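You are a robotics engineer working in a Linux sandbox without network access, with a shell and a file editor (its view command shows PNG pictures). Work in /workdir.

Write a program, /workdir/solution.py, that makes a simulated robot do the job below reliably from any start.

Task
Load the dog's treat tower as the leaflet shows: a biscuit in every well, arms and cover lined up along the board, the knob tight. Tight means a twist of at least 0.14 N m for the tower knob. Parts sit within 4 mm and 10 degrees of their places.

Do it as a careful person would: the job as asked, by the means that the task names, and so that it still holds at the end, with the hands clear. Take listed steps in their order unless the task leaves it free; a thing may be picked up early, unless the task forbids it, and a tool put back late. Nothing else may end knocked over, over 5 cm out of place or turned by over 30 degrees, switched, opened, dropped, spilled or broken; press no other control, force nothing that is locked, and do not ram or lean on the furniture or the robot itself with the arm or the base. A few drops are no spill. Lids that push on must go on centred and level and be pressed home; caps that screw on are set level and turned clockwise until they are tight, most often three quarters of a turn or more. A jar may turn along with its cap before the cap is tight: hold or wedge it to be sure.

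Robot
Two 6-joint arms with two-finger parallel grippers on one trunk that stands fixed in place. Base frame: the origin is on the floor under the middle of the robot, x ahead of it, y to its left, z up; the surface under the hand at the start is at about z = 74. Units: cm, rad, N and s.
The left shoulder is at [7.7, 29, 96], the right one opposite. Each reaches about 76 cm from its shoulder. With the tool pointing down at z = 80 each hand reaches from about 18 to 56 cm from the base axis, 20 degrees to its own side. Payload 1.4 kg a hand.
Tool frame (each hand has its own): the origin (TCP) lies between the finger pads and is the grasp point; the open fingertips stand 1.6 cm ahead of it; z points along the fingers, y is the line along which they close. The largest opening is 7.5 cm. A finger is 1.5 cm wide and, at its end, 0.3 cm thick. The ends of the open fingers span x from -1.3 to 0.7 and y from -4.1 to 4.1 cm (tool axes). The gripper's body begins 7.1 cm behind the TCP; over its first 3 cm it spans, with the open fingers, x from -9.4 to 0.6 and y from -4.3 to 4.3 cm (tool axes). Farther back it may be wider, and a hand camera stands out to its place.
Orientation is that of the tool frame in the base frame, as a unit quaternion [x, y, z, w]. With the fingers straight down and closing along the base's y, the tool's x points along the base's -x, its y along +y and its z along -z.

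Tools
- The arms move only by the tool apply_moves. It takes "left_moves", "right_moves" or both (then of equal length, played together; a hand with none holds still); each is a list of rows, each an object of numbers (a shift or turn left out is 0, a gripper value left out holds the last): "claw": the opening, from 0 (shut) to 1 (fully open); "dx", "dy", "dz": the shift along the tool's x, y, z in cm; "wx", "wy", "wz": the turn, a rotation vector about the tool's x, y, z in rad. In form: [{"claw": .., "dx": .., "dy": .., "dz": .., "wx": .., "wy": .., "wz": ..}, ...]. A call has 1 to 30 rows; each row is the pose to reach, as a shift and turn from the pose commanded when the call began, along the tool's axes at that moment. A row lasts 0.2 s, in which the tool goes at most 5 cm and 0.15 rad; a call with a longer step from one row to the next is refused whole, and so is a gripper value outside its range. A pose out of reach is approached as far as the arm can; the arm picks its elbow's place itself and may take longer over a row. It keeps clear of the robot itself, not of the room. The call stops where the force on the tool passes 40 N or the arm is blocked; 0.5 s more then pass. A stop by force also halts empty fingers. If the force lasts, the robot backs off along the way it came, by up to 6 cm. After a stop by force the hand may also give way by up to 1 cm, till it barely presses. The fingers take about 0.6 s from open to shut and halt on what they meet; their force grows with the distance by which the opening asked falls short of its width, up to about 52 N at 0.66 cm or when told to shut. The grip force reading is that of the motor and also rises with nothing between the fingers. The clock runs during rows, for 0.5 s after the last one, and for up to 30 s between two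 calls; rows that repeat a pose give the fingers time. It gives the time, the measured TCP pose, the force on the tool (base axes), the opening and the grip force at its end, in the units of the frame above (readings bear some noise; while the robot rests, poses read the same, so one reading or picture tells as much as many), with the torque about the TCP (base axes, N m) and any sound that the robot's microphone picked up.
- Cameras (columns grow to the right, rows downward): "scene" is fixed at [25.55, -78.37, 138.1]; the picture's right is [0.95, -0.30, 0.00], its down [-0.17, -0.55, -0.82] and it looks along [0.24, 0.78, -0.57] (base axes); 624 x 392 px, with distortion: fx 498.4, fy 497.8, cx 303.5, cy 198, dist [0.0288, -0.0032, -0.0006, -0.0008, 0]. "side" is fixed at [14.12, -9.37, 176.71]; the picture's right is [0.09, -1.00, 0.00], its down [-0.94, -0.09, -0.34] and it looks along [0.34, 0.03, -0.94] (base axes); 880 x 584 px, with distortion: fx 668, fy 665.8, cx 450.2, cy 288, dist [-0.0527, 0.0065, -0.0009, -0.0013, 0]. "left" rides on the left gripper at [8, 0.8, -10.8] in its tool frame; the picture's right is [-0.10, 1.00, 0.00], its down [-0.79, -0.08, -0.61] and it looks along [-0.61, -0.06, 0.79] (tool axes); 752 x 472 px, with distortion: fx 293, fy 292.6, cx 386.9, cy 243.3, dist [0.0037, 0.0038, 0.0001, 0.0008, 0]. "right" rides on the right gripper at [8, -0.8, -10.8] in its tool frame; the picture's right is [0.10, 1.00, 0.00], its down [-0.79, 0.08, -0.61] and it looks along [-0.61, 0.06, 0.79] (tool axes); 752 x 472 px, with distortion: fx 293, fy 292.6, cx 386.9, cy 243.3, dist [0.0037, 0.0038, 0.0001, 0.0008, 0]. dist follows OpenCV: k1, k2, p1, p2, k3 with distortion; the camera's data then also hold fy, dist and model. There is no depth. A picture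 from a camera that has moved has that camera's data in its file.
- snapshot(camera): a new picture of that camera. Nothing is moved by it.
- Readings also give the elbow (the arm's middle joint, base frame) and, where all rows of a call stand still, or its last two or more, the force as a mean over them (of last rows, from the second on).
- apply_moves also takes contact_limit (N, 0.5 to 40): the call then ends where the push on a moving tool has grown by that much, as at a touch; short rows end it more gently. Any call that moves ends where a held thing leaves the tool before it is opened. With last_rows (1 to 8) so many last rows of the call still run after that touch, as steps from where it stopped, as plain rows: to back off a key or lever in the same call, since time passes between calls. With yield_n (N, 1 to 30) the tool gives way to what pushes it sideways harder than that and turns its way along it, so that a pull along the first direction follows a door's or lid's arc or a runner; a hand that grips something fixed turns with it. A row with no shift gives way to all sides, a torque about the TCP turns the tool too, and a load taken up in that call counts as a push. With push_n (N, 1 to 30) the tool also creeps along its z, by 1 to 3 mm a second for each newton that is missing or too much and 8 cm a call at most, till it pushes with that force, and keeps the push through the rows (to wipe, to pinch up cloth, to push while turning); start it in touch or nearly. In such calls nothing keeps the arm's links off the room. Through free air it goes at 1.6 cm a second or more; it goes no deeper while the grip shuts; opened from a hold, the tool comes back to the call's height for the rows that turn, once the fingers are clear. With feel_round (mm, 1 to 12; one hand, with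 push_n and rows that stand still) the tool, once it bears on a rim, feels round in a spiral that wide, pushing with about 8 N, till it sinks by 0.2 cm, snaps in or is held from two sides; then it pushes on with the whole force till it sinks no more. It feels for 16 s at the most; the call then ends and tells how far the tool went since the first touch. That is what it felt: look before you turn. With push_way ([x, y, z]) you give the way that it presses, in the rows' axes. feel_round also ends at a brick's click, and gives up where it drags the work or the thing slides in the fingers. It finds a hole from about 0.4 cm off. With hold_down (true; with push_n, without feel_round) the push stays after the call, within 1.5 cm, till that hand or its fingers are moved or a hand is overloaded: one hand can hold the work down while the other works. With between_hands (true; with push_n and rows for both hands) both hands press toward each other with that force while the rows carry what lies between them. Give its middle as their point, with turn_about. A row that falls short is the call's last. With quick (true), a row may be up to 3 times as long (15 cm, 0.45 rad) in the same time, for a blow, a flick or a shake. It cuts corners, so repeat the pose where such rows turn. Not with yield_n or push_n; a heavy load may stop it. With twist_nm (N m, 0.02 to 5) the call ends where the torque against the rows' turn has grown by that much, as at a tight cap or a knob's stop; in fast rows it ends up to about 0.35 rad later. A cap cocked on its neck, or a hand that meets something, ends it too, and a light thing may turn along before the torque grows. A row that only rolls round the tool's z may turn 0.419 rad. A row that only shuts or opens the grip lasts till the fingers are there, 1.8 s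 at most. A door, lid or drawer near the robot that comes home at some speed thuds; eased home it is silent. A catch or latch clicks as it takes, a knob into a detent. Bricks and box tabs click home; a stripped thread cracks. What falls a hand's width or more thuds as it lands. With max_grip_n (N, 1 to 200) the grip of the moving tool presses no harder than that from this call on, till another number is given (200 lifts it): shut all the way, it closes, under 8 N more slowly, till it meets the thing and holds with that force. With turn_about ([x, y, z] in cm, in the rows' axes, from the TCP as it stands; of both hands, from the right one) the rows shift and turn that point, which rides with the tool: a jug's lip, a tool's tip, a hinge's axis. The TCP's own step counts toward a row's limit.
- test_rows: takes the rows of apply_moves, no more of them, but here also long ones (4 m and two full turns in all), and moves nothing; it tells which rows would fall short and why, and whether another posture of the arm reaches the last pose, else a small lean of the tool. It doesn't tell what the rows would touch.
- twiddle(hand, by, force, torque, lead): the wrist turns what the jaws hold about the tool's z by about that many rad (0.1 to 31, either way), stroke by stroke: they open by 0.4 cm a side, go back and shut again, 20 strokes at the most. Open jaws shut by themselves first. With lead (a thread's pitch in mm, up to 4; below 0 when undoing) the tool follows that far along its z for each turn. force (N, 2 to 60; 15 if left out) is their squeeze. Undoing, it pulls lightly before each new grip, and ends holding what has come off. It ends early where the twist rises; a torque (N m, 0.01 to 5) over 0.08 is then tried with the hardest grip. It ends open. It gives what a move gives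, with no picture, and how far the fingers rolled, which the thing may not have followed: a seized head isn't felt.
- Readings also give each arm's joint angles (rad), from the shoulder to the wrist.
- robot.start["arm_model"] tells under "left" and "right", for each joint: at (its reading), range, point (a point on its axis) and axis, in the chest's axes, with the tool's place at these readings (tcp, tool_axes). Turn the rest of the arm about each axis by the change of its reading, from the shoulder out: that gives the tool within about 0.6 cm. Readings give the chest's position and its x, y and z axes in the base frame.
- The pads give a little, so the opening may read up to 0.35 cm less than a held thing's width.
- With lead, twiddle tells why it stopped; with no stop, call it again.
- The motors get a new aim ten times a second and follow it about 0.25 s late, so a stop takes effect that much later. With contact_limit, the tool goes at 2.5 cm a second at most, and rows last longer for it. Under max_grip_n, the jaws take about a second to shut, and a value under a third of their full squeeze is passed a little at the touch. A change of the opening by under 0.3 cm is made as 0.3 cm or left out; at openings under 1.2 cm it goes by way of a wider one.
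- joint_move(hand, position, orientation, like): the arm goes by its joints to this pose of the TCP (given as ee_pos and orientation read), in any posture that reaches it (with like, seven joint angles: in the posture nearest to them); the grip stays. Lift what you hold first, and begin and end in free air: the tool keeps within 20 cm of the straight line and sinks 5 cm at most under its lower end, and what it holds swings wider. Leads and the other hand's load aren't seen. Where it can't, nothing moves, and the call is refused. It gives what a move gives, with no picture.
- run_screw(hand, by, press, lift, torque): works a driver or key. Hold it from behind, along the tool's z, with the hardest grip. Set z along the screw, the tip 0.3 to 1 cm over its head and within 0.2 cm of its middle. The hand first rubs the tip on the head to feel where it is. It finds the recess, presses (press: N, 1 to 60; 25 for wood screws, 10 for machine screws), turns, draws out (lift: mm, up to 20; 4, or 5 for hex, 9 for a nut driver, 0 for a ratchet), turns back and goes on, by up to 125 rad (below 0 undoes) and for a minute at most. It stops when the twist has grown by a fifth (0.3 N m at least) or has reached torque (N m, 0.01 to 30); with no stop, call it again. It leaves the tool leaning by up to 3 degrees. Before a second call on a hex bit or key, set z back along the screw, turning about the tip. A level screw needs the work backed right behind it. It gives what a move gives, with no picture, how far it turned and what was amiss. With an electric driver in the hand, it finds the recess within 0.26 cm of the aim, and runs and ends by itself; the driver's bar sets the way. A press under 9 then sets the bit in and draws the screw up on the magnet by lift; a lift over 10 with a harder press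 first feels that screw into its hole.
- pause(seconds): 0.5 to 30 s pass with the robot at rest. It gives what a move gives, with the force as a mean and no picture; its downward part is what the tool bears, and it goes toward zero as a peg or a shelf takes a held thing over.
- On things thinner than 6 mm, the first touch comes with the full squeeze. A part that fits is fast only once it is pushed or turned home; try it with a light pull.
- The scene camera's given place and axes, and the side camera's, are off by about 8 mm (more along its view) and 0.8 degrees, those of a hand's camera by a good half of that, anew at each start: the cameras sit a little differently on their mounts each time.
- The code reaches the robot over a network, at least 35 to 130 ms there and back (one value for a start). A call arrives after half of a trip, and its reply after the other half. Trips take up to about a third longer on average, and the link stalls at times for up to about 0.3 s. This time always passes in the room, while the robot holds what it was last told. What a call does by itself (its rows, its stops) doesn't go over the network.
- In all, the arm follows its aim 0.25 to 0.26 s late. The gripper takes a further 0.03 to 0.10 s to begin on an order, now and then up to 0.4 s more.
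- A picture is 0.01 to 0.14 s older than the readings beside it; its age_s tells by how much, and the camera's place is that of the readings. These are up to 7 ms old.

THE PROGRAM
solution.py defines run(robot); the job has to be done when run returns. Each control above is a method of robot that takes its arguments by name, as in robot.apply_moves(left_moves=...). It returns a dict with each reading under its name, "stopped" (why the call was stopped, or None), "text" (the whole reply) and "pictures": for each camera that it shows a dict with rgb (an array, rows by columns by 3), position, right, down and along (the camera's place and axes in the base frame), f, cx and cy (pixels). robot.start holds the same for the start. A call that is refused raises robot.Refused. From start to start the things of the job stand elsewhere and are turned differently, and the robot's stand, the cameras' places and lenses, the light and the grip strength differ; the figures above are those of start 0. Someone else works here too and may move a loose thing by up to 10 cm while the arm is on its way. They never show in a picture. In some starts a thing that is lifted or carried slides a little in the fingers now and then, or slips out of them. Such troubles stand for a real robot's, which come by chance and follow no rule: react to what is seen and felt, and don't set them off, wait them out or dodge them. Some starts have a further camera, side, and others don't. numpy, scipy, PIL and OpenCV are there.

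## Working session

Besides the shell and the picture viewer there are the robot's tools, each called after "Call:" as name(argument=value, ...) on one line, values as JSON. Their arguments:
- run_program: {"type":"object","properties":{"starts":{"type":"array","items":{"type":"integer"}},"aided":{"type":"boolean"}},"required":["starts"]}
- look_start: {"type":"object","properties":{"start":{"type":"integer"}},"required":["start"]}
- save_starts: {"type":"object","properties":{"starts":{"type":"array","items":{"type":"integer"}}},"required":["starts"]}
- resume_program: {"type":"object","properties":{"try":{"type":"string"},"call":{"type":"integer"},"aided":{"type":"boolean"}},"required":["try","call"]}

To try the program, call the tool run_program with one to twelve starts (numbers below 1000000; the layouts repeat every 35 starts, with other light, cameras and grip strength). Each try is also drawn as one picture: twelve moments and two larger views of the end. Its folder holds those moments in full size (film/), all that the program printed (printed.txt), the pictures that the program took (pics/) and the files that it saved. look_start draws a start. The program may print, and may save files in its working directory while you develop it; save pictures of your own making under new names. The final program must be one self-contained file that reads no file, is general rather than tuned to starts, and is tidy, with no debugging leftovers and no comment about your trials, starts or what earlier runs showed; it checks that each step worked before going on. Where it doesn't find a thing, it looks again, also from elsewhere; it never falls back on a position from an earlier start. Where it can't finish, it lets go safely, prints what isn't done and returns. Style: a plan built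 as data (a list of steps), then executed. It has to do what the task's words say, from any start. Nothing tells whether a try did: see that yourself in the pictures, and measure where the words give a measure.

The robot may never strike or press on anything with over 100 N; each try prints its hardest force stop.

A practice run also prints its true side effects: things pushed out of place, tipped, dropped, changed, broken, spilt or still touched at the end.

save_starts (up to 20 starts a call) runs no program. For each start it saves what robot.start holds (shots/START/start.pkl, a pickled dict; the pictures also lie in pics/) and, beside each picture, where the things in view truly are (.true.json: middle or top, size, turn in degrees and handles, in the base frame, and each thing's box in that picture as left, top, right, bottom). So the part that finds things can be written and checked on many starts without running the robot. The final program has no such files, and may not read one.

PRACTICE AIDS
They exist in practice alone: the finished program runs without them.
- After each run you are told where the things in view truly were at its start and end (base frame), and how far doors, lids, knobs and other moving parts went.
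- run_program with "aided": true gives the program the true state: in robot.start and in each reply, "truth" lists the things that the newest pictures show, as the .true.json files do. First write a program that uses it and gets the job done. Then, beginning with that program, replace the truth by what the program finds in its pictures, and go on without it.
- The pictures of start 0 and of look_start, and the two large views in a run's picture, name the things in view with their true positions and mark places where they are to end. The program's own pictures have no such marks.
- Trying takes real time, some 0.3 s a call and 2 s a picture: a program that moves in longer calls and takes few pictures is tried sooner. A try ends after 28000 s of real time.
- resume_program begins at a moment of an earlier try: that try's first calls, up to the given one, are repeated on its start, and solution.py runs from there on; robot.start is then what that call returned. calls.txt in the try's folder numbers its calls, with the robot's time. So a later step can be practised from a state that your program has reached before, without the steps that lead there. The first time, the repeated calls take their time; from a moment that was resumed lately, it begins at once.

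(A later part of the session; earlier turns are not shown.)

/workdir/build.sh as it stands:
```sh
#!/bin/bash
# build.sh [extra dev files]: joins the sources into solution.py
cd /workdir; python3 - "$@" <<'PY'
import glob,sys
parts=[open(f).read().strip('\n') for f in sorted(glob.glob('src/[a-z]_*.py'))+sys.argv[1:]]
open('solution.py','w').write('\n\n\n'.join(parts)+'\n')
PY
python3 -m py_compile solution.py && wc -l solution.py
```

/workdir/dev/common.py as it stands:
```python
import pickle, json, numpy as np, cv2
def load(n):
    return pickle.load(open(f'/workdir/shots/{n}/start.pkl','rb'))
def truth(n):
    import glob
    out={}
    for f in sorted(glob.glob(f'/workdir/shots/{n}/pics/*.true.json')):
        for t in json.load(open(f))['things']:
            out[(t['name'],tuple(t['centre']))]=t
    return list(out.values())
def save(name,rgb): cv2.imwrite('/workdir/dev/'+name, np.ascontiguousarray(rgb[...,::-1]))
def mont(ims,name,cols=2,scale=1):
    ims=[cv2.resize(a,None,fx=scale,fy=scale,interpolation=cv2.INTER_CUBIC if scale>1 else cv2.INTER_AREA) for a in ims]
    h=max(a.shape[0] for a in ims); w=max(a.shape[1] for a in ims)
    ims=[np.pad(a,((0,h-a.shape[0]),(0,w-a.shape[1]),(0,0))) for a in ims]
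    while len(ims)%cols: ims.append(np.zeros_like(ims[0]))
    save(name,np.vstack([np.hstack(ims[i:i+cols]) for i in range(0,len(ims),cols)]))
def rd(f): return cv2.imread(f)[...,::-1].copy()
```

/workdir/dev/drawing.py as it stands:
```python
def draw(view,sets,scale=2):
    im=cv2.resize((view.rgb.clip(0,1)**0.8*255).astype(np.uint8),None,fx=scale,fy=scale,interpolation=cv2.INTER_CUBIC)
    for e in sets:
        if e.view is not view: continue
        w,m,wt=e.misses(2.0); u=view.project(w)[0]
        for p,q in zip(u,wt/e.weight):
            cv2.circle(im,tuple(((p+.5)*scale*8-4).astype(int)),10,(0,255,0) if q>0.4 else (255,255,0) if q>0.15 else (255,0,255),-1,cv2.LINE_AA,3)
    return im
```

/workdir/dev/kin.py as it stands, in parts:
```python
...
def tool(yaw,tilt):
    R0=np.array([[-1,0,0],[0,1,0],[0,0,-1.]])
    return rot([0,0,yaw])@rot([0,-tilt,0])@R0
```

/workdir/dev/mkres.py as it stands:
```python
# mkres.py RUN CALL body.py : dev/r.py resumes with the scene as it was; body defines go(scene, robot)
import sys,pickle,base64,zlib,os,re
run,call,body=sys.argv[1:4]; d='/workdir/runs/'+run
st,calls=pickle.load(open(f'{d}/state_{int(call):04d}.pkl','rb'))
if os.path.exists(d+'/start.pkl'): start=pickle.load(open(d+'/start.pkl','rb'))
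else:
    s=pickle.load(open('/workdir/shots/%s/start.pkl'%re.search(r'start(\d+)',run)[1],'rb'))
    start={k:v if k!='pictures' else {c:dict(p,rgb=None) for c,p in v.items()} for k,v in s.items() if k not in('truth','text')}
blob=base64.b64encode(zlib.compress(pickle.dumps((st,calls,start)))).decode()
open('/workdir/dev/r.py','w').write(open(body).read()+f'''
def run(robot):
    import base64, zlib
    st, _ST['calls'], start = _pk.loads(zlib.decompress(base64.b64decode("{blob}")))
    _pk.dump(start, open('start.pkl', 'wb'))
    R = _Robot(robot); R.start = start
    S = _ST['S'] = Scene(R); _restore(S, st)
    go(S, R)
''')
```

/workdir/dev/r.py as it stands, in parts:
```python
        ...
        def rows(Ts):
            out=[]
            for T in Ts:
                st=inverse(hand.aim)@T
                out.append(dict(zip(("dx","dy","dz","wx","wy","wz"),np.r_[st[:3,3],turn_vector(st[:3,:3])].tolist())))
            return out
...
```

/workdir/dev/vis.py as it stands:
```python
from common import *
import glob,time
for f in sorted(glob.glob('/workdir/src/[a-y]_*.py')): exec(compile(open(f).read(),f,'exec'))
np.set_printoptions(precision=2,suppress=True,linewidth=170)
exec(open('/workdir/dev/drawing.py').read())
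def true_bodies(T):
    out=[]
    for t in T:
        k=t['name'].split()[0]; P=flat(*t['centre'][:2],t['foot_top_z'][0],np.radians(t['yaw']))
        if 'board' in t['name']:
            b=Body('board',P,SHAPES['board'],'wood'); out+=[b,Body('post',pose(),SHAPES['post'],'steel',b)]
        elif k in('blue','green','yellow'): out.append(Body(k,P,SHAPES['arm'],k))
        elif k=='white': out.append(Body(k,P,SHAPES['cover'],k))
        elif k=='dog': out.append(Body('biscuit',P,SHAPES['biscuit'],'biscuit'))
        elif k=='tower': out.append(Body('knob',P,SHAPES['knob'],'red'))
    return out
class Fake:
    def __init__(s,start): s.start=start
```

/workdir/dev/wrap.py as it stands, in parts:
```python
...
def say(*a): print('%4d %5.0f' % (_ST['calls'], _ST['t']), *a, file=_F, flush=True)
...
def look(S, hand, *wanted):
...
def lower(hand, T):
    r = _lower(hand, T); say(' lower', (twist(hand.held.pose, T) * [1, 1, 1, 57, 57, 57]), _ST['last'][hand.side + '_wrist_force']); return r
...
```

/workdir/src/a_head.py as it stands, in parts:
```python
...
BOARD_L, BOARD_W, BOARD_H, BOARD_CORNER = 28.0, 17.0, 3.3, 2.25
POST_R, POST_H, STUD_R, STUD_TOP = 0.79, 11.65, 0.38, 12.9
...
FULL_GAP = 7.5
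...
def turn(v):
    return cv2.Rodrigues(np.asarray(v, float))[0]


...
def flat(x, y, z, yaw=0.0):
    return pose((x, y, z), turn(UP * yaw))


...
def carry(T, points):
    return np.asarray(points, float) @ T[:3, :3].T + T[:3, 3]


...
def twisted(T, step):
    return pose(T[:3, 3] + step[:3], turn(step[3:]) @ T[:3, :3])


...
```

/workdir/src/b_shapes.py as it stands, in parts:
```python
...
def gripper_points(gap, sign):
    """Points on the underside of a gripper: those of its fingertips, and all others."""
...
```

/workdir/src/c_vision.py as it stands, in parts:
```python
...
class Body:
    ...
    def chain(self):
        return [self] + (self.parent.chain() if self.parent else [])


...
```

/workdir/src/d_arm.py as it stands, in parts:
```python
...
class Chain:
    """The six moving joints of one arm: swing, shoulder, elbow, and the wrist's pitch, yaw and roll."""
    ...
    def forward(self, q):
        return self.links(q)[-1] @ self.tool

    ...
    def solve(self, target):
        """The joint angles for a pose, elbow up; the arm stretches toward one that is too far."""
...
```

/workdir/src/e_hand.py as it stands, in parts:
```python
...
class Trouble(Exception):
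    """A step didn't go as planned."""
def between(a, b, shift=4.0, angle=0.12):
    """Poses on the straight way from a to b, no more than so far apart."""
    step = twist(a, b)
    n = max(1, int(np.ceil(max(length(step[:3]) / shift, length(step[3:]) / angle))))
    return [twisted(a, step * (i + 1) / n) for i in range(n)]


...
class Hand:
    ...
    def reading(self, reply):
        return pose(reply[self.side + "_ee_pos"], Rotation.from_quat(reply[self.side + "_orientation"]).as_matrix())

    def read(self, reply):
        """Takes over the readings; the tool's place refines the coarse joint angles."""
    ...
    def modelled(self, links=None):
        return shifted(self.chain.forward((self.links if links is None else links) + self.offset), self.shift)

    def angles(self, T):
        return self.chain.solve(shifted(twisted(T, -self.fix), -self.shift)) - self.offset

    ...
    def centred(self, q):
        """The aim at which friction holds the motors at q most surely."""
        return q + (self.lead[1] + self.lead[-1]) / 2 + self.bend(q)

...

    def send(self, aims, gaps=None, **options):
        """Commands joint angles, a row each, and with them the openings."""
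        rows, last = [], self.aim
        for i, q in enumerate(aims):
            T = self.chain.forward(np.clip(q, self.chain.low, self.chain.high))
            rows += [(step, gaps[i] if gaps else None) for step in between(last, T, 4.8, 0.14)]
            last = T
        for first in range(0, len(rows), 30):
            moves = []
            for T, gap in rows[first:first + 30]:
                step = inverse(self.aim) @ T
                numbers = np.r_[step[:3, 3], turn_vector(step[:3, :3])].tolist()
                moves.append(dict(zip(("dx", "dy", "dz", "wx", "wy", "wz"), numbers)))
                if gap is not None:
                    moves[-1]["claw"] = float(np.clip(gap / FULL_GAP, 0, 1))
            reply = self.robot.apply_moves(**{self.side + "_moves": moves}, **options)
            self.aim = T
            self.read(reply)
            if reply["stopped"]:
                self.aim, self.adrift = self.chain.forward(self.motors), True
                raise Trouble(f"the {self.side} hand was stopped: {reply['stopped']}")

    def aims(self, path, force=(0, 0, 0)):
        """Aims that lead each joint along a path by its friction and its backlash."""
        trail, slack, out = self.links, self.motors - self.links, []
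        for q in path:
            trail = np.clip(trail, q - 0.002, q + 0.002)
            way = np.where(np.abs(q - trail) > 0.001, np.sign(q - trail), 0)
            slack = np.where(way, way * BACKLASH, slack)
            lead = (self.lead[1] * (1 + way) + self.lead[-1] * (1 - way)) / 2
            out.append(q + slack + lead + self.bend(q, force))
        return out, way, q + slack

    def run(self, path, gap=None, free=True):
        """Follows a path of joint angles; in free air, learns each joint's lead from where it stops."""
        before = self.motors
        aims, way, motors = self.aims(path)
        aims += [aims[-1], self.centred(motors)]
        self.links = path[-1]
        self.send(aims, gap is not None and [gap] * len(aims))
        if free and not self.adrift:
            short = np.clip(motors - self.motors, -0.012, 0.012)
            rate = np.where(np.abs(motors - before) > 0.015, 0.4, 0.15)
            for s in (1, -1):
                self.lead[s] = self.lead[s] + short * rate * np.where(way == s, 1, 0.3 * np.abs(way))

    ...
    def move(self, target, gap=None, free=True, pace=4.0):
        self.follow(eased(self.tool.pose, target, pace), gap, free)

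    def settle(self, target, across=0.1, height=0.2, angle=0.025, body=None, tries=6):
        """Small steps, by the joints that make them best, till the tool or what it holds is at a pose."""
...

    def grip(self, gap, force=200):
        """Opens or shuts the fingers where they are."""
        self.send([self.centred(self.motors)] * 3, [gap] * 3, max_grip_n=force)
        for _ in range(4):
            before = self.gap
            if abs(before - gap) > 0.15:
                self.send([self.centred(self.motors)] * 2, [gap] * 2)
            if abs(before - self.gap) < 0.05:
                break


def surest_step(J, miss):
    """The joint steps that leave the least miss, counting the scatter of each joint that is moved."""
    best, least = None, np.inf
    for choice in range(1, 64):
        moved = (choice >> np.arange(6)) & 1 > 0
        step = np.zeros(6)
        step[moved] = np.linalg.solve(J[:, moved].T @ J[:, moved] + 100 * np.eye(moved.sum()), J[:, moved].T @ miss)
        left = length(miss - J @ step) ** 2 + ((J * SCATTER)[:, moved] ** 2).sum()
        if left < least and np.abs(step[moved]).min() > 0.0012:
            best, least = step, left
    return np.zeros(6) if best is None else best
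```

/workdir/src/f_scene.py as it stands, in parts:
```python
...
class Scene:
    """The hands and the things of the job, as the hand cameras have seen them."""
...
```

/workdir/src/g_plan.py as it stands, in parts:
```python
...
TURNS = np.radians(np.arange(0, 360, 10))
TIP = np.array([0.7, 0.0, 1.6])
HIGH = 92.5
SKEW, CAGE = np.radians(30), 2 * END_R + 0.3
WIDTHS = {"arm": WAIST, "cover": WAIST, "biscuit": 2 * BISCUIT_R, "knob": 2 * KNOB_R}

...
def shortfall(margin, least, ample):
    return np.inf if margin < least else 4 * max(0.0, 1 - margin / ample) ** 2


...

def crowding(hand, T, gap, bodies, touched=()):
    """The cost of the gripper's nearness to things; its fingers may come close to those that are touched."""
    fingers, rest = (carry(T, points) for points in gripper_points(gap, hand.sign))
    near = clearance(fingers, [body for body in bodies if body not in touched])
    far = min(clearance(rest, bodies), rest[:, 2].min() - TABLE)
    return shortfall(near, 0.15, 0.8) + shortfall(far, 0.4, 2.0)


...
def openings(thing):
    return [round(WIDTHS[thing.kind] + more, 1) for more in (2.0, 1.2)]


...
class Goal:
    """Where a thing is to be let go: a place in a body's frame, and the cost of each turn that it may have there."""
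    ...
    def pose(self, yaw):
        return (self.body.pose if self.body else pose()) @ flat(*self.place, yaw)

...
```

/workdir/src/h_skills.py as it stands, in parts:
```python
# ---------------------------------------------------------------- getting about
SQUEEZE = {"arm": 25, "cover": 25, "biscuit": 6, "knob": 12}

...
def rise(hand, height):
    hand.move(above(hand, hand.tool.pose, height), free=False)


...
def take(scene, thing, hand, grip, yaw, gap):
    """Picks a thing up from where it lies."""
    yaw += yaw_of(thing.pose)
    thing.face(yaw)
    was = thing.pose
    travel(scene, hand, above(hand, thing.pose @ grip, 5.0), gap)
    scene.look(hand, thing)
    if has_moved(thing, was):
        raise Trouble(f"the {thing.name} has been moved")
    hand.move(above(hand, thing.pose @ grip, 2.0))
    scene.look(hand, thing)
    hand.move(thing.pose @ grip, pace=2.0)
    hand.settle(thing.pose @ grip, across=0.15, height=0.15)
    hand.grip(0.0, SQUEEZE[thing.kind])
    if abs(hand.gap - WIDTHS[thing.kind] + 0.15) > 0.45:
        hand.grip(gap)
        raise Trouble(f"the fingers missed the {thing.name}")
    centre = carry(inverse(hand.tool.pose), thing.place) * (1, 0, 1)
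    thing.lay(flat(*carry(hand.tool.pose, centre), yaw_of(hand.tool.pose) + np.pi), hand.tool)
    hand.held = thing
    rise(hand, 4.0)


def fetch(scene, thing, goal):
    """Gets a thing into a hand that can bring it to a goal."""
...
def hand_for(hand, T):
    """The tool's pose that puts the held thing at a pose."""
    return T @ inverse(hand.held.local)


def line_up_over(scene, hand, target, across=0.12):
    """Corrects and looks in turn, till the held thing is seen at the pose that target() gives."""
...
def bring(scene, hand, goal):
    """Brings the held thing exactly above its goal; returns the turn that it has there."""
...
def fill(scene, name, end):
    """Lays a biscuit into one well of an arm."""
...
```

View /workdir/runs/014_start4/film.png

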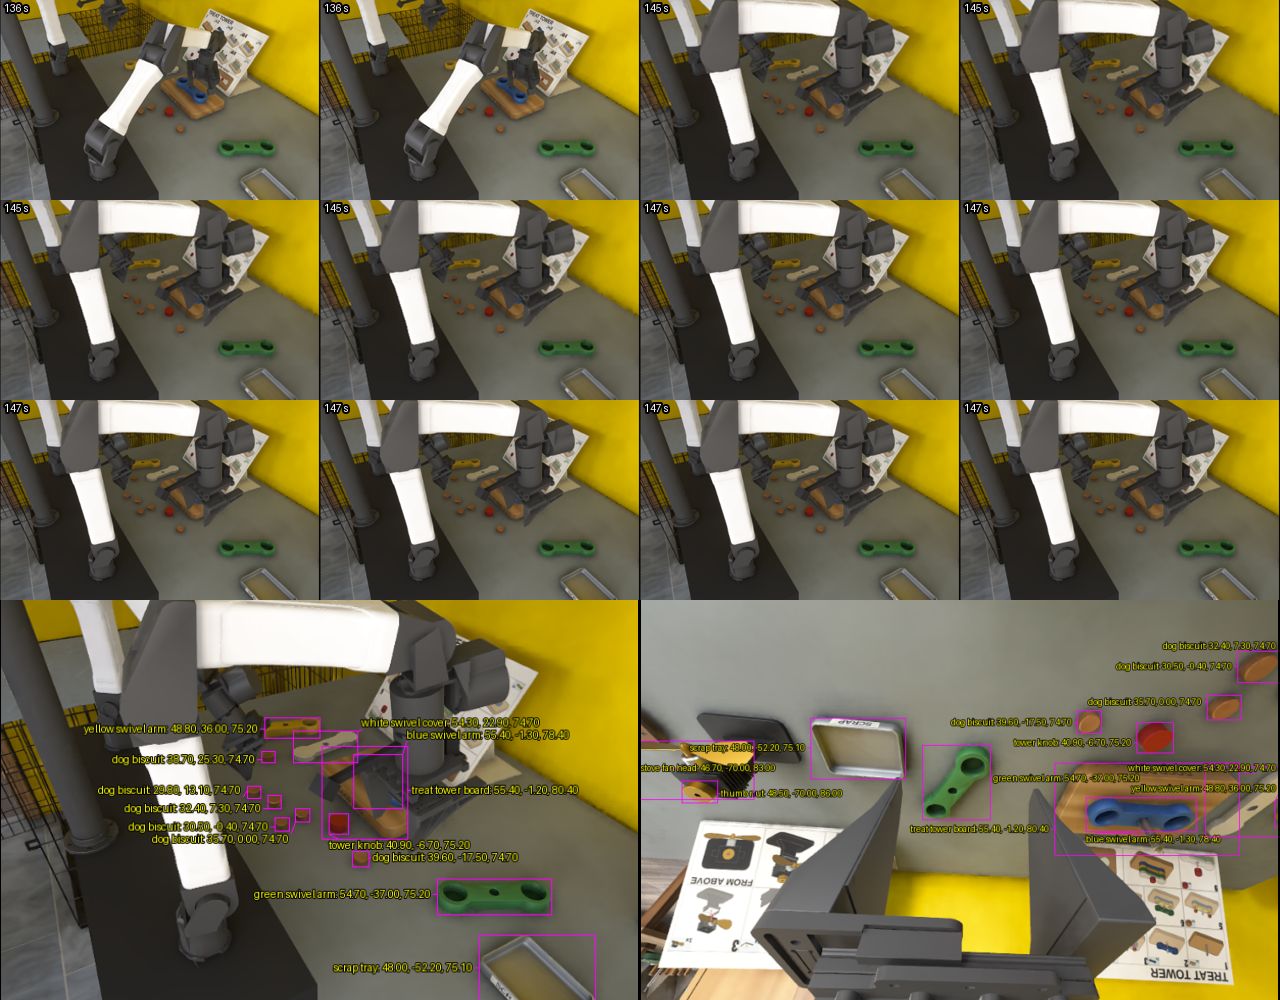

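```bash
cd /workdir/dev; cat > t21.py <<'EOF'
from vis import *
import re
D=pickle.load(open(glob.glob('/workdir/runs/015*/body.pkl')[0],'rb'))
bad=[];good=[]
for side,Ts,t in D:
    m=re.search(r'short: row (\d+)',t); k=int(m[1])-1 if m else None
    s=1 if side=='left' else -1
    if k is not None and k>0: bad.append((Ts[k],s))
    if k is None or k>0: good.append((Ts[(k or 0)-1],s))
def dist(rows,X,Z):
    out=[]
    for T,s in rows:
        p=carry(T,gripper_points(5.0,s)[1]); d=np.c_[p[:,0]-X,p[:,2]-Z]
        out.append((np.linalg.norm(d.clip(0),axis=1)+d.max(1).clip(None,0)).min())
    return np.array(out)
for X in (14,15,16,17,18):
  for Z in (82,83,84,85):
    b,g=dist(bad,X,Z),dist(good,X,Z); th=np.percentile(b,95)
    print(X,Z,'bad pct 50/90/95/100',np.percentile(b,[50,90,95,100]),'good below 95th',(g<th).sum())
b=dist(bad,16,84)
for i in np.argsort(-b)[:14]:
    T,s=bad[i]; ch=Chain(load(4),'left' if s>0 else 'right'); print('%.1f'%b[i],T[:3,3].round(0),'cam',carry(T,(8.67,0.7*s,-11.67)).round(1),ch.solve(T))
EOF
python3 t21.py
```

```text
14 82 bad pct 50/90/95/100 [ 3.14  3.72  4.19 15.35] good below 95th 216
14 83 bad pct 50/90/95/100 [ 2.29  2.94  3.22 14.36] good below 95th 167
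14 84 bad pct 50/90/95/100 [ 1.36  2.27  2.45 13.38] good below 95th 153
14 85 bad pct 50/90/95/100 [ 0.66  1.92  2.25 12.4 ] good below 95th 198
15 82 bad pct 50/90/95/100 [ 2.88  3.45  4.04 15.21] good below 95th 260
15 83 bad pct 50/90/95/100 [ 1.96  2.5   3.07 14.22] good below 95th 228
15 84 bad pct 50/90/95/100 [ 1.09  1.58  2.08 13.22] good below 95th 174
15 85 bad pct 50/90/95/100 [ 0.23  1.05  1.33 12.23] good below 95th 171
16 82 bad pct 50/90/95/100 [ 2.73  3.37  3.97 15.14] good below 95th 306
16 83 bad pct 50/90/95/100 [ 1.75  2.37  3.02 14.14] good below 95th 265
16 84 bad pct 50/90/95/100 [ 0.82  1.38  2.02 13.14] good below 95th 230
16 85 bad pct 50/90/95/100 [-0.03  0.45  1.07 12.14] good below 95th 191
17 82 bad pct 50/90/95/100 [ 2.64  3.3   3.97 15.13] good below 95th 360
17 83 bad pct 50/90/95/100 [ 1.67  2.32  2.97 14.13] good below 95th 314
17 84 bad pct 50/90/95/100 [ 0.68  1.35  1.97 13.13] good below 95th 264
17 85 bad pct 50/90/95/100 [-0.21  0.37  1.02 12.13] good below 95th 232
18 82 bad pct 50/90/95/100 [ 2.6   3.29  3.97 15.13] good below 95th 395
18 83 bad pct 50/90/95/100 [ 1.61  2.29  2.97 14.13] good below 95th 367
18 84 bad pct 50/90/95/100 [ 0.65  1.29  1.97 13.13] good below 95th 319
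18 85 bad pct 50/90/95/100 [-0.32  0.33  0.97 12.13] good below 95th 268
13.1 [22. 38. 92.] cam [ 12.1  31.5 100.1] [-0.45 -0.51  2.44  0.87  1.63  0.18]
11.6 [22. 37. 90.] cam [10.4 35.5 98.5] [-0.4  -0.48  2.5   0.82  1.5  -0.23]
10.6 [28. 26. 92.] cam [13.7 26.2 96. ] [ 0.29 -0.63  2.58  0.56  1.75  0.24]
10.4 [24. 37. 89.] cam [14.  30.5 97.3] [-0.38 -0.4   2.5   0.73  1.66  0.28]
3.3 [23. 15. 85.] cam [ 9.6 20.2 88.6] [ 0.9  -0.45  2.8   0.2   1.92  0.47]
2.6 [21. 13. 82.] cam [12.8 23.7 88.1] [ 0.83 -0.24  2.76  0.12  1.57 -0.  ]
2.2 [22. 41. 80.] cam [10.1 38.7 87.8] [-0.62 -0.17  2.77  0.2   1.43 -0.37]
2.2 [ 24. -20.  84.] cam [ 10.3 -19.4  87.6] [ 0.75 -0.44  2.82  0.27  2.07  0.73]
2.1 [21. 27. 81.] cam [12.4 35.3 89. ] [ 0.15 -0.4   2.85  0.39  1.39 -0.53]
2.0 [22. 35. 81.] cam [13.4 26.  88.6] [-0.24 -0.36  2.84  0.36  1.8   0.62]
2.0 [21. 12. 81.] cam [18.8 -0.5 88.5] [ 1.21  0.63  1.7   0.43  1.53 -0.09]
1.9 [24. 41. 83.] cam [10.  40.1 87.4] [-0.73 -0.41  2.85  0.16  1.24 -0.5 ]
1.9 [22. 26. 80.] cam [10.8 22.6 88.6] [ 0.25 -0.25  2.81  0.33  1.75  0.62]
1.8 [22.  0. 81.] cam [14.8 10.9 87.5] [1.1  0.25 2.31 0.12 1.65 0.15]
```

```bash
cd /workdir/dev; cat > b4.py <<'EOF'
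def go(S,R):
    _ST['verbose']=1
    try: fill(S,'blue arm',1)
    except Trouble: pass
EOF
python3 mkres.py 012_start1 70 b4.py && ../build.sh dev/wrap.py dev/r.py
```

```text
1500 solution.py
```

Call:
resume_program(try="012_start1", call=70, aided=true)

```text
start 1: the program ran to its end; ended at 167 s after 16 calls; force stops 0; side effects: none; picture: runs/016_start1/film.png
truly, at the start (base frame, cm): treat tower board middle [57.0, 5.7, 80.4], turned -84.0 degrees; blue swivel arm middle [52.8, -14.4, 75.2], turned -2.0 degrees; dog biscuit middle [53.0, 45.4, 74.7], turned -179.0 degrees; dog biscuit middle [32.5, 4.3, 74.7], turned 160.0 degrees; yellow swivel arm middle [55.0, 35.5, 75.2], turned 0.0 degrees; dog biscuit middle [42.0, 24.9, 74.7], turned 59.0 degrees; dog biscuit middle [31.3, -12.1, 74.7], turned -57.0 degrees; green swivel arm middle [57.3, -30.9, 75.2], turned 23.0 degrees; dog biscuit middle [24.8, 16.5, 74.7], turned -38.0 degrees; dog biscuit middle [38.0, 17.2, 74.7], turned -43.0 degrees; white swivel cover middle [56.0, 25.9, 74.7], turned -4.0 degrees; tower knob middle [36.3, -5.3, 75.2], turned 54.0 degrees
truly, at the end (base frame, cm): treat tower board middle [57.0, 5.7, 80.4], turned -84.0 degrees; blue swivel arm middle [57.1, 5.7, 78.4], turned -83.0 degrees; dog biscuit middle [53.0, 45.4, 74.7], turned -179.0 degrees; dog biscuit middle [32.5, 4.3, 74.7], turned 160.0 degrees; yellow swivel arm middle [55.0, 35.5, 75.2], turned 0.0 degrees; dog biscuit middle [42.0, 24.9, 74.7], turned 59.0 degrees; dog biscuit middle [31.3, -12.1, 74.7], turned -57.0 degrees; green swivel arm middle [57.3, -30.9, 75.2], turned 23.0 degrees; dog biscuit middle [24.8, 16.5, 74.7], turned -38.0 degrees; dog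 biscuit middle [38.0, 17.2, 74.7], turned -43.0 degrees; white swivel cover middle [56.0, 25.9, 74.7], turned -4.0 degrees; tower knob middle [36.3, -5.3, 75.2], turned 54.0 degrees; scrap tray middle [48.0, -47.2, 75.1], turned -90.0 degrees
```

```bash
cd /workdir/runs; d=$(ls -d 016*); cut -c1-200 $d/log.txt
```

```text
  70     0  take biscuit right tilt 35 [ 31.18 -12.16  74.  ]
  71   150     apply 24 gap 7.5 grip 0.1 z 100.11 F [-0.6, -0.3, 0.0]
  72   154     apply 21 gap 5.16 grip 0.1 z 82.17 F [0.6, -0.5, 0.1]
  73   154  look 1 r d[-0.1 -0.   0.1 -0.  -0.9  0. ] biscu 0.95/28 0.3s
  74   155     apply 6 gap 5.16 grip 0.0 z 82.14 F [1.5, 0.4, 1.4]
  75   155  look 2 r d[-0.1  0.  -0.1 -0.3  0.1  0.1] biscu 0.90/28 0.3s
  76   157     apply 9 gap 5.16 grip 0.1 z 81.68 F [0.0, 0.4, 1.9]
  77   158     apply 4 gap 5.16 grip 0.1 z 80.9 F [0.1, -0.3, 0.3]
  78   159     apply 4 gap 5.16 grip 0.1 z 80.88 F [0.0, 1.5, 0.5]
  79   160     apply 4 gap 5.16 grip 0.0 z 80.88 F [0.9, 0.6, 0.1]
  80   160     apply 4 gap 5.16 grip 0.1 z 80.88 F [-0.4, 1.2, -0.2]
  81   161     apply 4 gap 5.16 grip 0.0 z 80.88 F [-0.4, 0.8, 0.3]
  82   162     apply 4 gap 5.16 grip 0.0 z 80.88 F [-0.7, 1.3, 1.2]
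  83   164     apply 4 gap 3.35 grip 0.1 z 84.9 F [-1.6, -0.6, -1.3]
  84   165     apply 3 gap 1.26 grip 0.2 z 89.1 F [-0.5, -0.6, -1.9]
  85   166     apply 2 gap 0.0 grip 40.9 z 93.16 F [-0.5, 0.4, -1.9]
  86   167     apply 3 gap 5.01 grip 0.1 z 97.75 F [-1.8, -1.1, -1.2]
  86   167 TROUBLE the fingers missed the biscuit
  86   167   gap 5.01 0.1
```

```bash
cd /workdir; python3 - <<'EOF'
p='src/e_hand.py'; s=open(p).read()
a=s.index('            reply = self.robot.apply_moves(**{self.side + "_moves": moves}'); b=s.index('    def aims(self')
s=s[:a]+'''            self.command(moves, T, **options)

    def command(self, moves, aim, **options):
        reply = self.robot.apply_moves(**{self.side + "_moves": moves}, **options)
        self.aim = self.reading(reply) if reply["stopped"] else aim
        self.read(reply)
        if "out of reach" in reply["text"]:
            self.aim, self.adrift = self.chain.forward(self.centred(self.motors)), True
            raise Trouble(f"the {self.side} hand fell short")
        if reply["stopped"]:
            raise Trouble(reply["stopped"])

'''+s[b:]
a=s.index('    def grip(self'); b=s.index('def surest_step')
s=s[:a]+'''    def grip(self, gap, force=200):
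        """Opens or shuts the fingers where they are."""
        for _ in range(3):
            before = self.gap
            self.command([{"claw": gap / FULL_GAP}], self.aim, max_grip_n=force)
            if abs(self.gap - gap) < 0.15 or abs(self.gap - before) < 0.05:
                break


'''+s[b:]
s=s.replace("def send(self, aims, gaps=None, **options):\n        \"\"\"Commands joint angles, a row each, and with them the openings.\"\"\"","def send(self, aims, gap=None, **options):\n        \"\"\"Commands joint angles, a row each, and with them an opening.\"\"\"")
s=s.replace('''        for i, q in enumerate(aims):
            T = self.chain.forward(np.clip(q, self.chain.low, self.chain.high))
            rows += [(step, gaps[i] if gaps else None) for step in between(last, T, 4.8, 0.14)]
''','''        for q in aims:
            T = self.chain.forward(np.clip(q, self.chain.low, self.chain.high))
            rows += between(last, T, 4.8, 0.14)
''')
s=s.replace("for T, gap in rows[first:first + 30]:","for T in rows[first:first + 30]:")
s=s.replace("float(np.clip(gap / FULL_GAP, 0, 1))","gap / FULL_GAP")
s=s.replace("self.send(aims, gap is not None and [gap] * len(aims))","self.send(aims, gap)")
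open(p,'w').write(s)

p='src/g_plan.py'; s=open(p).read()
s=s.replace('''    return shortfall(near, 0.15, 0.8) + shortfall(far, 0.4, 2.0)
''','''    return shortfall(near, 0.15, 0.8) + shortfall(far, 0.4, 2.0) + shortfall(body_gap(hand, T, gap), 0.0, 1.5)
''')
s=s.replace('''def crowding(''','''def body_gap(hand, T, gap):
    """How far the gripper stays outside the zones that the robot keeps free around its stand and its shoulder."""
    points = carry(hand.chain.forward(hand.angles(T)), gripper_points(gap, hand.sign)[1])
    stand = np.linalg.norm((points[:, ::2] - STAND_EDGE).clip(0), axis=1).min() - 2.4
    return min(stand, np.linalg.norm((points - hand.base)[:, :2], axis=1).min() - 8.5)


def crowding(''')
s=s.replace("HIGH = 92.5\n","HIGH = 92.5\nSTAND_EDGE = (14.5, 84.0)\n")
open(p,'w').write(s)

p='src/h_skills.py'; s=open(p).read()
s=s.replace('"biscuit": 6,','"biscuit": 4,')
s=s.replace("hand.grip(0.0, SQUEEZE[thing.kind])","hand.grip(WIDTHS[thing.kind] - (0.35 if thing.kind == \"biscuit\" else 1.0), SQUEEZE[thing.kind])")
s=s.replace("if abs(hand.gap - WIDTHS[thing.kind] + 0.15) > 0.45:","if not -0.22 < hand.gap - WIDTHS[thing.kind] < 0.3:")
open(p,'w').write(s)
EOF
cd dev; cat > b5.py <<'EOF'
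def go(S,R):
    part=S.parts['blue arm']; seat=BOARD_H
    goal=Goal(S.board,(0,0,seat),STUD_TOP+1.0-seat,dict.fromkeys(TURNS,0.0))
    for _ in range(3):
        try: hand=fetch(S,part,goal); yaw=bring(S,hand,goal); break
        except Trouble: pass
    for dx,dy,pitch in ((0,0,0),(.2,0,0),(-.2,0,0),(0,.2,0),(.35,0,0),(-.35,0,0),(0,.35,0),(0,0,2.5),(0,0,-2.5),(0,0,5),(0,0,-5)):
        P=lambda z: S.board.pose@flat(0,0,z,yaw)@pose((dx,dy,0),turn([0,np.radians(pitch),0]))
        say('TEST',dx,dy,pitch)
        try:
            line_up_over(S,hand,lambda:P(STUD_TOP+1))
            lower(hand,P(POST_H+0.4)); hand.settle(P(POST_H+0.4),across=0.1,height=0.35,body=part)
            for z in (POST_H-2,POST_H-4,POST_H-6,seat-0.3):
                if lower(hand,P(z))>1.6: S.look(hand,S.board,part); break
            hand.move(hand_for(hand,P(STUD_TOP+1)),free=False,pace=2)
        except Trouble: rise(hand,8)
EOF
python3 mkres.py 012_start2 25 b5.py && ../build.sh dev/wrap.py dev/r.py
```

```text
1523 solution.py
```

Call:
resume_program(try="012_start2", call=25, aided=true)

```text
start 2: the program ran to its end; ended at 210 s after 114 calls; force stops 0; side effects: dt tray0 is still touched; picture: runs/017_start2/film.png
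truly, at the start (base frame, cm): treat tower board middle [59.6, -14.7, 80.4], turned 89.0 degrees; blue swivel arm middle [56.3, -36.1, 75.2], turned -9.0 degrees; dog biscuit middle [35.3, -2.2, 74.7], turned -146.0 degrees; dog biscuit middle [37.6, -8.0, 74.7], turned 109.0 degrees; yellow swivel arm middle [68.7, 20.4, 75.2], turned 10.0 degrees; dog biscuit middle [42.7, -35.2, 74.7], turned 23.0 degrees; dog biscuit middle [44.8, -12.5, 74.7], turned 173.0 degrees; green swivel arm middle [43.6, -48.9, 75.2], turned 178.0 degrees; dog biscuit middle [42.7, -27.9, 74.7], turned -142.0 degrees; dog biscuit middle [41.4, 14.5, 74.7], turned -58.0 degrees; white swivel cover middle [56.8, 8.4, 74.7], turned -15.0 degrees; tower knob middle [70.1, -40.1, 75.2], turned -5.0 degrees
truly, at the end (base frame, cm): treat tower board middle [59.6, -14.7, 80.4], turned 89.0 degrees; blue swivel arm middle [58.9, -15.4, 97.7], turned 38.0 degrees; dog biscuit middle [35.3, -2.2, 74.7], turned -146.0 degrees; dog biscuit middle [37.6, -8.0, 74.7], turned 109.0 degrees; yellow swivel arm middle [68.7, 20.4, 75.2], turned 10.0 degrees; dog biscuit middle [42.7, -35.2, 74.7], turned 23.0 degrees; dog biscuit middle [44.8, -12.5, 74.7], turned 173.0 degrees; green swivel arm middle [43.0, -50.8, 75.2], turned 165.0 degrees; dog biscuit middle [42.7, -27.9, 74.7], turned -142.0 degrees; dog biscuit middle [41.4, 14.5, 74.7], turned -58.0 degrees; white swivel cover middle [56.8, 8.4, 74.7], turned -15.0 degrees; tower knob middle [70.1, -40.1, 75.2], turned -5.0 degrees; treat tower leaflet middle [81.4, -13.6, 87.3], turned -92.0 degrees
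```

```bash
cd /workdir/runs; d=$(ls -d 017*); python3 - $d/log.txt <<'EOF'
import sys,re
L=open(sys.argv[1]).read().split('\n')
for i,l in enumerate(L):
    if 'look' in l:
        if 'look' not in L[i+1] or 'lower' in L[i-1]: print('   ',re.sub(r'.*? blue ','',l)[:110])
    else: print(l[10:110])
EOF
```

```text
  take blue arm right tilt 40 [ 56.47 -36.46  74.  ]
     0.56/116 1.1s
 TROUBLE the fingers missed the blue arm
   gap 6.01 0.1
  take blue arm right tilt 40 [ 54.06 -42.47  74.  ]
     0.63/125 1.6s
 TROUBLE the blue arm has been moved
   gap 6.01 None
  take blue arm right tilt 40 [ 53.95 -47.5   74.  ]
     0.51/145 0.7s
   gap 3.98 20.6
     0.59/129 est[ 0.08  0.12 14.79] true[ 0.3   0.01 14.8 ] yaw -49.7/-50 tilt 0.6/0 0.2s
 TEST 0 0 0
     0.59/129 est[ 0.03  0.06 15.02] true[ 0.2  0.  15.1] yaw -49.8/-50 tilt 0.4/0 0.2s
  lower [ 0.06  0.07  0.27 -0.03 -0.48  0.09] [-1.1, -0.5, -1.6]
  lower [-0.06 -0.08 -1.81 -0.28  0.58 -0.12] [-2.1, -1.5, 7.9]
     0.59/127 est[-0.14 -0.08 12.81] true[ 0.  -0.2 12.8] yaw -49.9/-50 tilt 0.6/0 0.3s
 TEST 0.2 0 0
     0.59/128 est[ 0.13 -0.14 15.1 ] true[ 0.3  -0.19 15.2 ] yaw -50.3/-50 tilt 0.6/1 0.2s
  lower [-0.    0.11  0.11  0.12 -0.21 -0.07] [0.7, 0.8, -0.9]
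  lower [-0.28 -0.15 -2.02 -0.69  0.89  0.46] [-2.3, -1.4, 8.2]
     0.56/120 est[ 0.08 -0.34 12.97] true[ 0.21 -0.4  13.  ] yaw -50.7/-51 tilt 3.6/3 0.3s
 TEST -0.2 0 0
     0.56/120 est[-0.09 -0.02 14.77] true[ 0.   0.  14.9] yaw -49.1/-49 tilt 0.7/0 0.2s
  lower [-0.11  0.06 -0.32  0.17  0.05  0.15] [2.1, 1.1, 0.0]
  lower [-0.43 -0.18 -1.78 -0.46  1.27 -0.19] [-3.1, -2.4, 5.0]
     0.65/69 est[ 0.11 -0.04 12.68] true[ 0.2 -0.2 12.8] yaw -49.9/-50 tilt 4.6/3 0.3s
 TEST 0 0.2 0
     0.68/69 est[ 0.31  0.1  14.96] true[ 0.4   0.11 15.4 ] yaw -49.1/-49 tilt 0.9/1 0.2s
  lower [-0.   -0.    0.2   0.05 -0.33  0.  ] [0.9, 0.6, -1.4]
  lower [-0.15 -0.12 -1.47 -0.59  0.58 -0.4 ] [-5.1, -3.0, 6.9]
  lower [-0.59 -0.44 -3.25 -1.24  2.63 -0.65] [-9.7, -4.3, 10.9]
 TROUBLE the blue arm isn't where it was
     0.08/56 est[ 0.85 -0.63 12.19] true[ 0.2 -0.2 12.6] yaw -48.9/-50 tilt 3.1/9 0.2s
 TEST 0.35 0 0
 TROUBLE the blue arm isn't where it was
     0.08/56 est[ 0.13  0.11 14.92] true[-0.01  0.3  15.2 ] yaw -50.1/-50 tilt 0.4/12 0.2s
 TEST -0.35 0 0
 TROUBLE the blue arm isn't where it was
     0.08/56 est[-0.45  0.13 15.07] true[-0.61  0.39 15.4 ] yaw -50.2/-50 tilt 0.4/12 0.2s
 TEST 0 0.35 0
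 TROUBLE the blue arm isn't where it was
     0.10/56 est[ 0.4   0.22 14.9 ] true[ 0.29  0.41 15.2 ] yaw -50.3/-50 tilt 0.2/12 0.2s
 TEST 0 0 2.5
 TROUBLE the blue arm isn't where it was
     0.11/56 est[-0.11  0.02 15.12] true[-0.2  0.1 15.4] yaw -50.3/-50 tilt 2.0/14 0.2s
 TEST 0 0 -2.5
 TROUBLE the blue arm isn't where it was
     0.08/56 est[ 0.13 -0.09 15.15] true[-0.1  0.1 15.4] yaw -49.8/-50 tilt 2.9/9 0.2s
 TEST 0 0 5
 TROUBLE the blue arm isn't where it was
     0.06/65 est[ 0.41 -0.33 14.84] true[ 0.1  0.1 15.5] yaw -48.9/-50 tilt 5.1/17 0.2s
 TEST 0 0 -5
 TROUBLE the blue arm isn't where it was
     0.08/56 est[-0.43  0.19 15.21] true[-0.61  0.39 15.5 ] yaw -50.4/-51 tilt 5.2/7 0.2s
```

```bash
cd /workdir/runs; head -n 16 017_start2/log.txt | cut -c1-150; cd ../dev; cat > replay.py <<'EOF'
from vis import *
import sys,vis
def restore(run,n):
    d='/workdir/runs/'+run
    st,side,wanted,p,tr=pickle.load(open(f'{d}/looks/{n:03d}.pkl','rb'))
    if os.path.exists(d+'/start.pkl'): start=pickle.load(open(d+'/start.pkl','rb'))
    else: start=load(int(run.split('start')[1]))
    S=Scene(Fake(start))
    for h,dd in zip(S.hands,st['hands']):
        for k,v in dd.items(): setattr(h,k,v)
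        h.camera.local=dd['mount']; h.tool.local=twisted(h.modelled(),h.fix)
    for t,(known,local,parent) in zip(S.things,st['things']):
        t.known,t.local=known,local
        t.parent=None if parent is None else S.things[parent] if parent>=0 else S.hands[parent+2].tool
        if parent is not None and parent<0: S.hands[parent+2].held=t
    p=dict(p,rgb=cv2.imdecode(p['rgb'],1)); hand=S.hands[side=='right']; hand.picture=lambda:p
    return S,hand,[S.things[i] for i in wanted],tr
import os
def relook(run,n):
    S,hand,wanted,tr=restore(run,n)
    try: S.look(hand,*wanted)
    except Trouble as e: print(n,e)
    return S,hand,wanted,tr
if __name__=='__main__':
    ims=[]
    for a in sys.argv[2:]:
        run,n=a.split(':') if ':' in a else (sys.argv[1],a)
        S,hand,wanted,tr=relook(run,int(n)); print(n,*['%s %.2f/%d'%(w.name,w.support,w.seen) for w in wanted])
        ims.append(draw(S.edges[0].view,S.edges,1)[::-1,::-1])
    mont(ims,'a.png',2,1)
EOF
python3 replay.py 017_start2 1 2 3 4 8 9
```

```text
  25     0  take blue arm right tilt 40 [ 56.47 -36.46  74.  ]
  27    41  look 1 r d[ 0.   0.  -0.1  0.4 -0.2  0. ] blue  0.65/131 0.2s
  29    43  look 2 r d[-0.1  0.1  0.  -0.1 -0.  -0. ] blue  0.56/116 1.1s
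  34    52 TROUBLE the fingers missed the blue arm
  34    52   gap 6.01 0.1
  34    52  take blue arm right tilt 40 [ 54.06 -42.47  74.  ]
  36    58  look 3 r d[ 0.1 -0.1 -0.1  0.7 -0.4 -0. ] blue  0.63/125 1.6s
  36    58 TROUBLE the blue arm has been moved
  36    58   gap 6.01 None
  36    58  take blue arm right tilt 40 [ 53.95 -47.5   74.  ]
  38    64  look 4 r d[-0.1 -0.1 -0.2  0.8 -0.6 -0. ] blue  0.59/132 0.2s
  40    66  look 5 r d[-0.1  0.   0.  -0.  -0.   0.1] blue  0.51/145 0.7s
  50    82   gap 3.98 20.6
  52    87  look 6 r d[ 0.2  0.1 -0.1 -0.2  0.1  0.1] board 0.91/51 blue  0.57/129 est[ 0.39 -0.36 16.34] true[ 0.61 -0.49 16.4 ] yaw -50.0/-50 tilt 2
  57    93  look 7 r d[ 0.1 -0.1 -0.   0.3  0.1 -0.1] board 0.87/56 blue  0.59/129 est[-0.12 -0.18 14.95] true[ 0.01 -0.3  15.  ] yaw -49.9/-50 tilt 0
  64   102  look 8 r d[-0.   0.  -0.   0.   0.2  0.1] board 0.85/56 blue  0.59/129 est[ 0.08  0.12 14.79] true[ 0.3   0.01 14.8 ] yaw -49.7/-50 tilt 0
1 blue arm 0.61/131
2 blue arm 0.53/116
3 blue arm 0.61/125
4 blue arm 0.58/132
8 board 0.81/58 blue arm 0.58/129
9 board 0.81/56 blue arm 0.58/129
```

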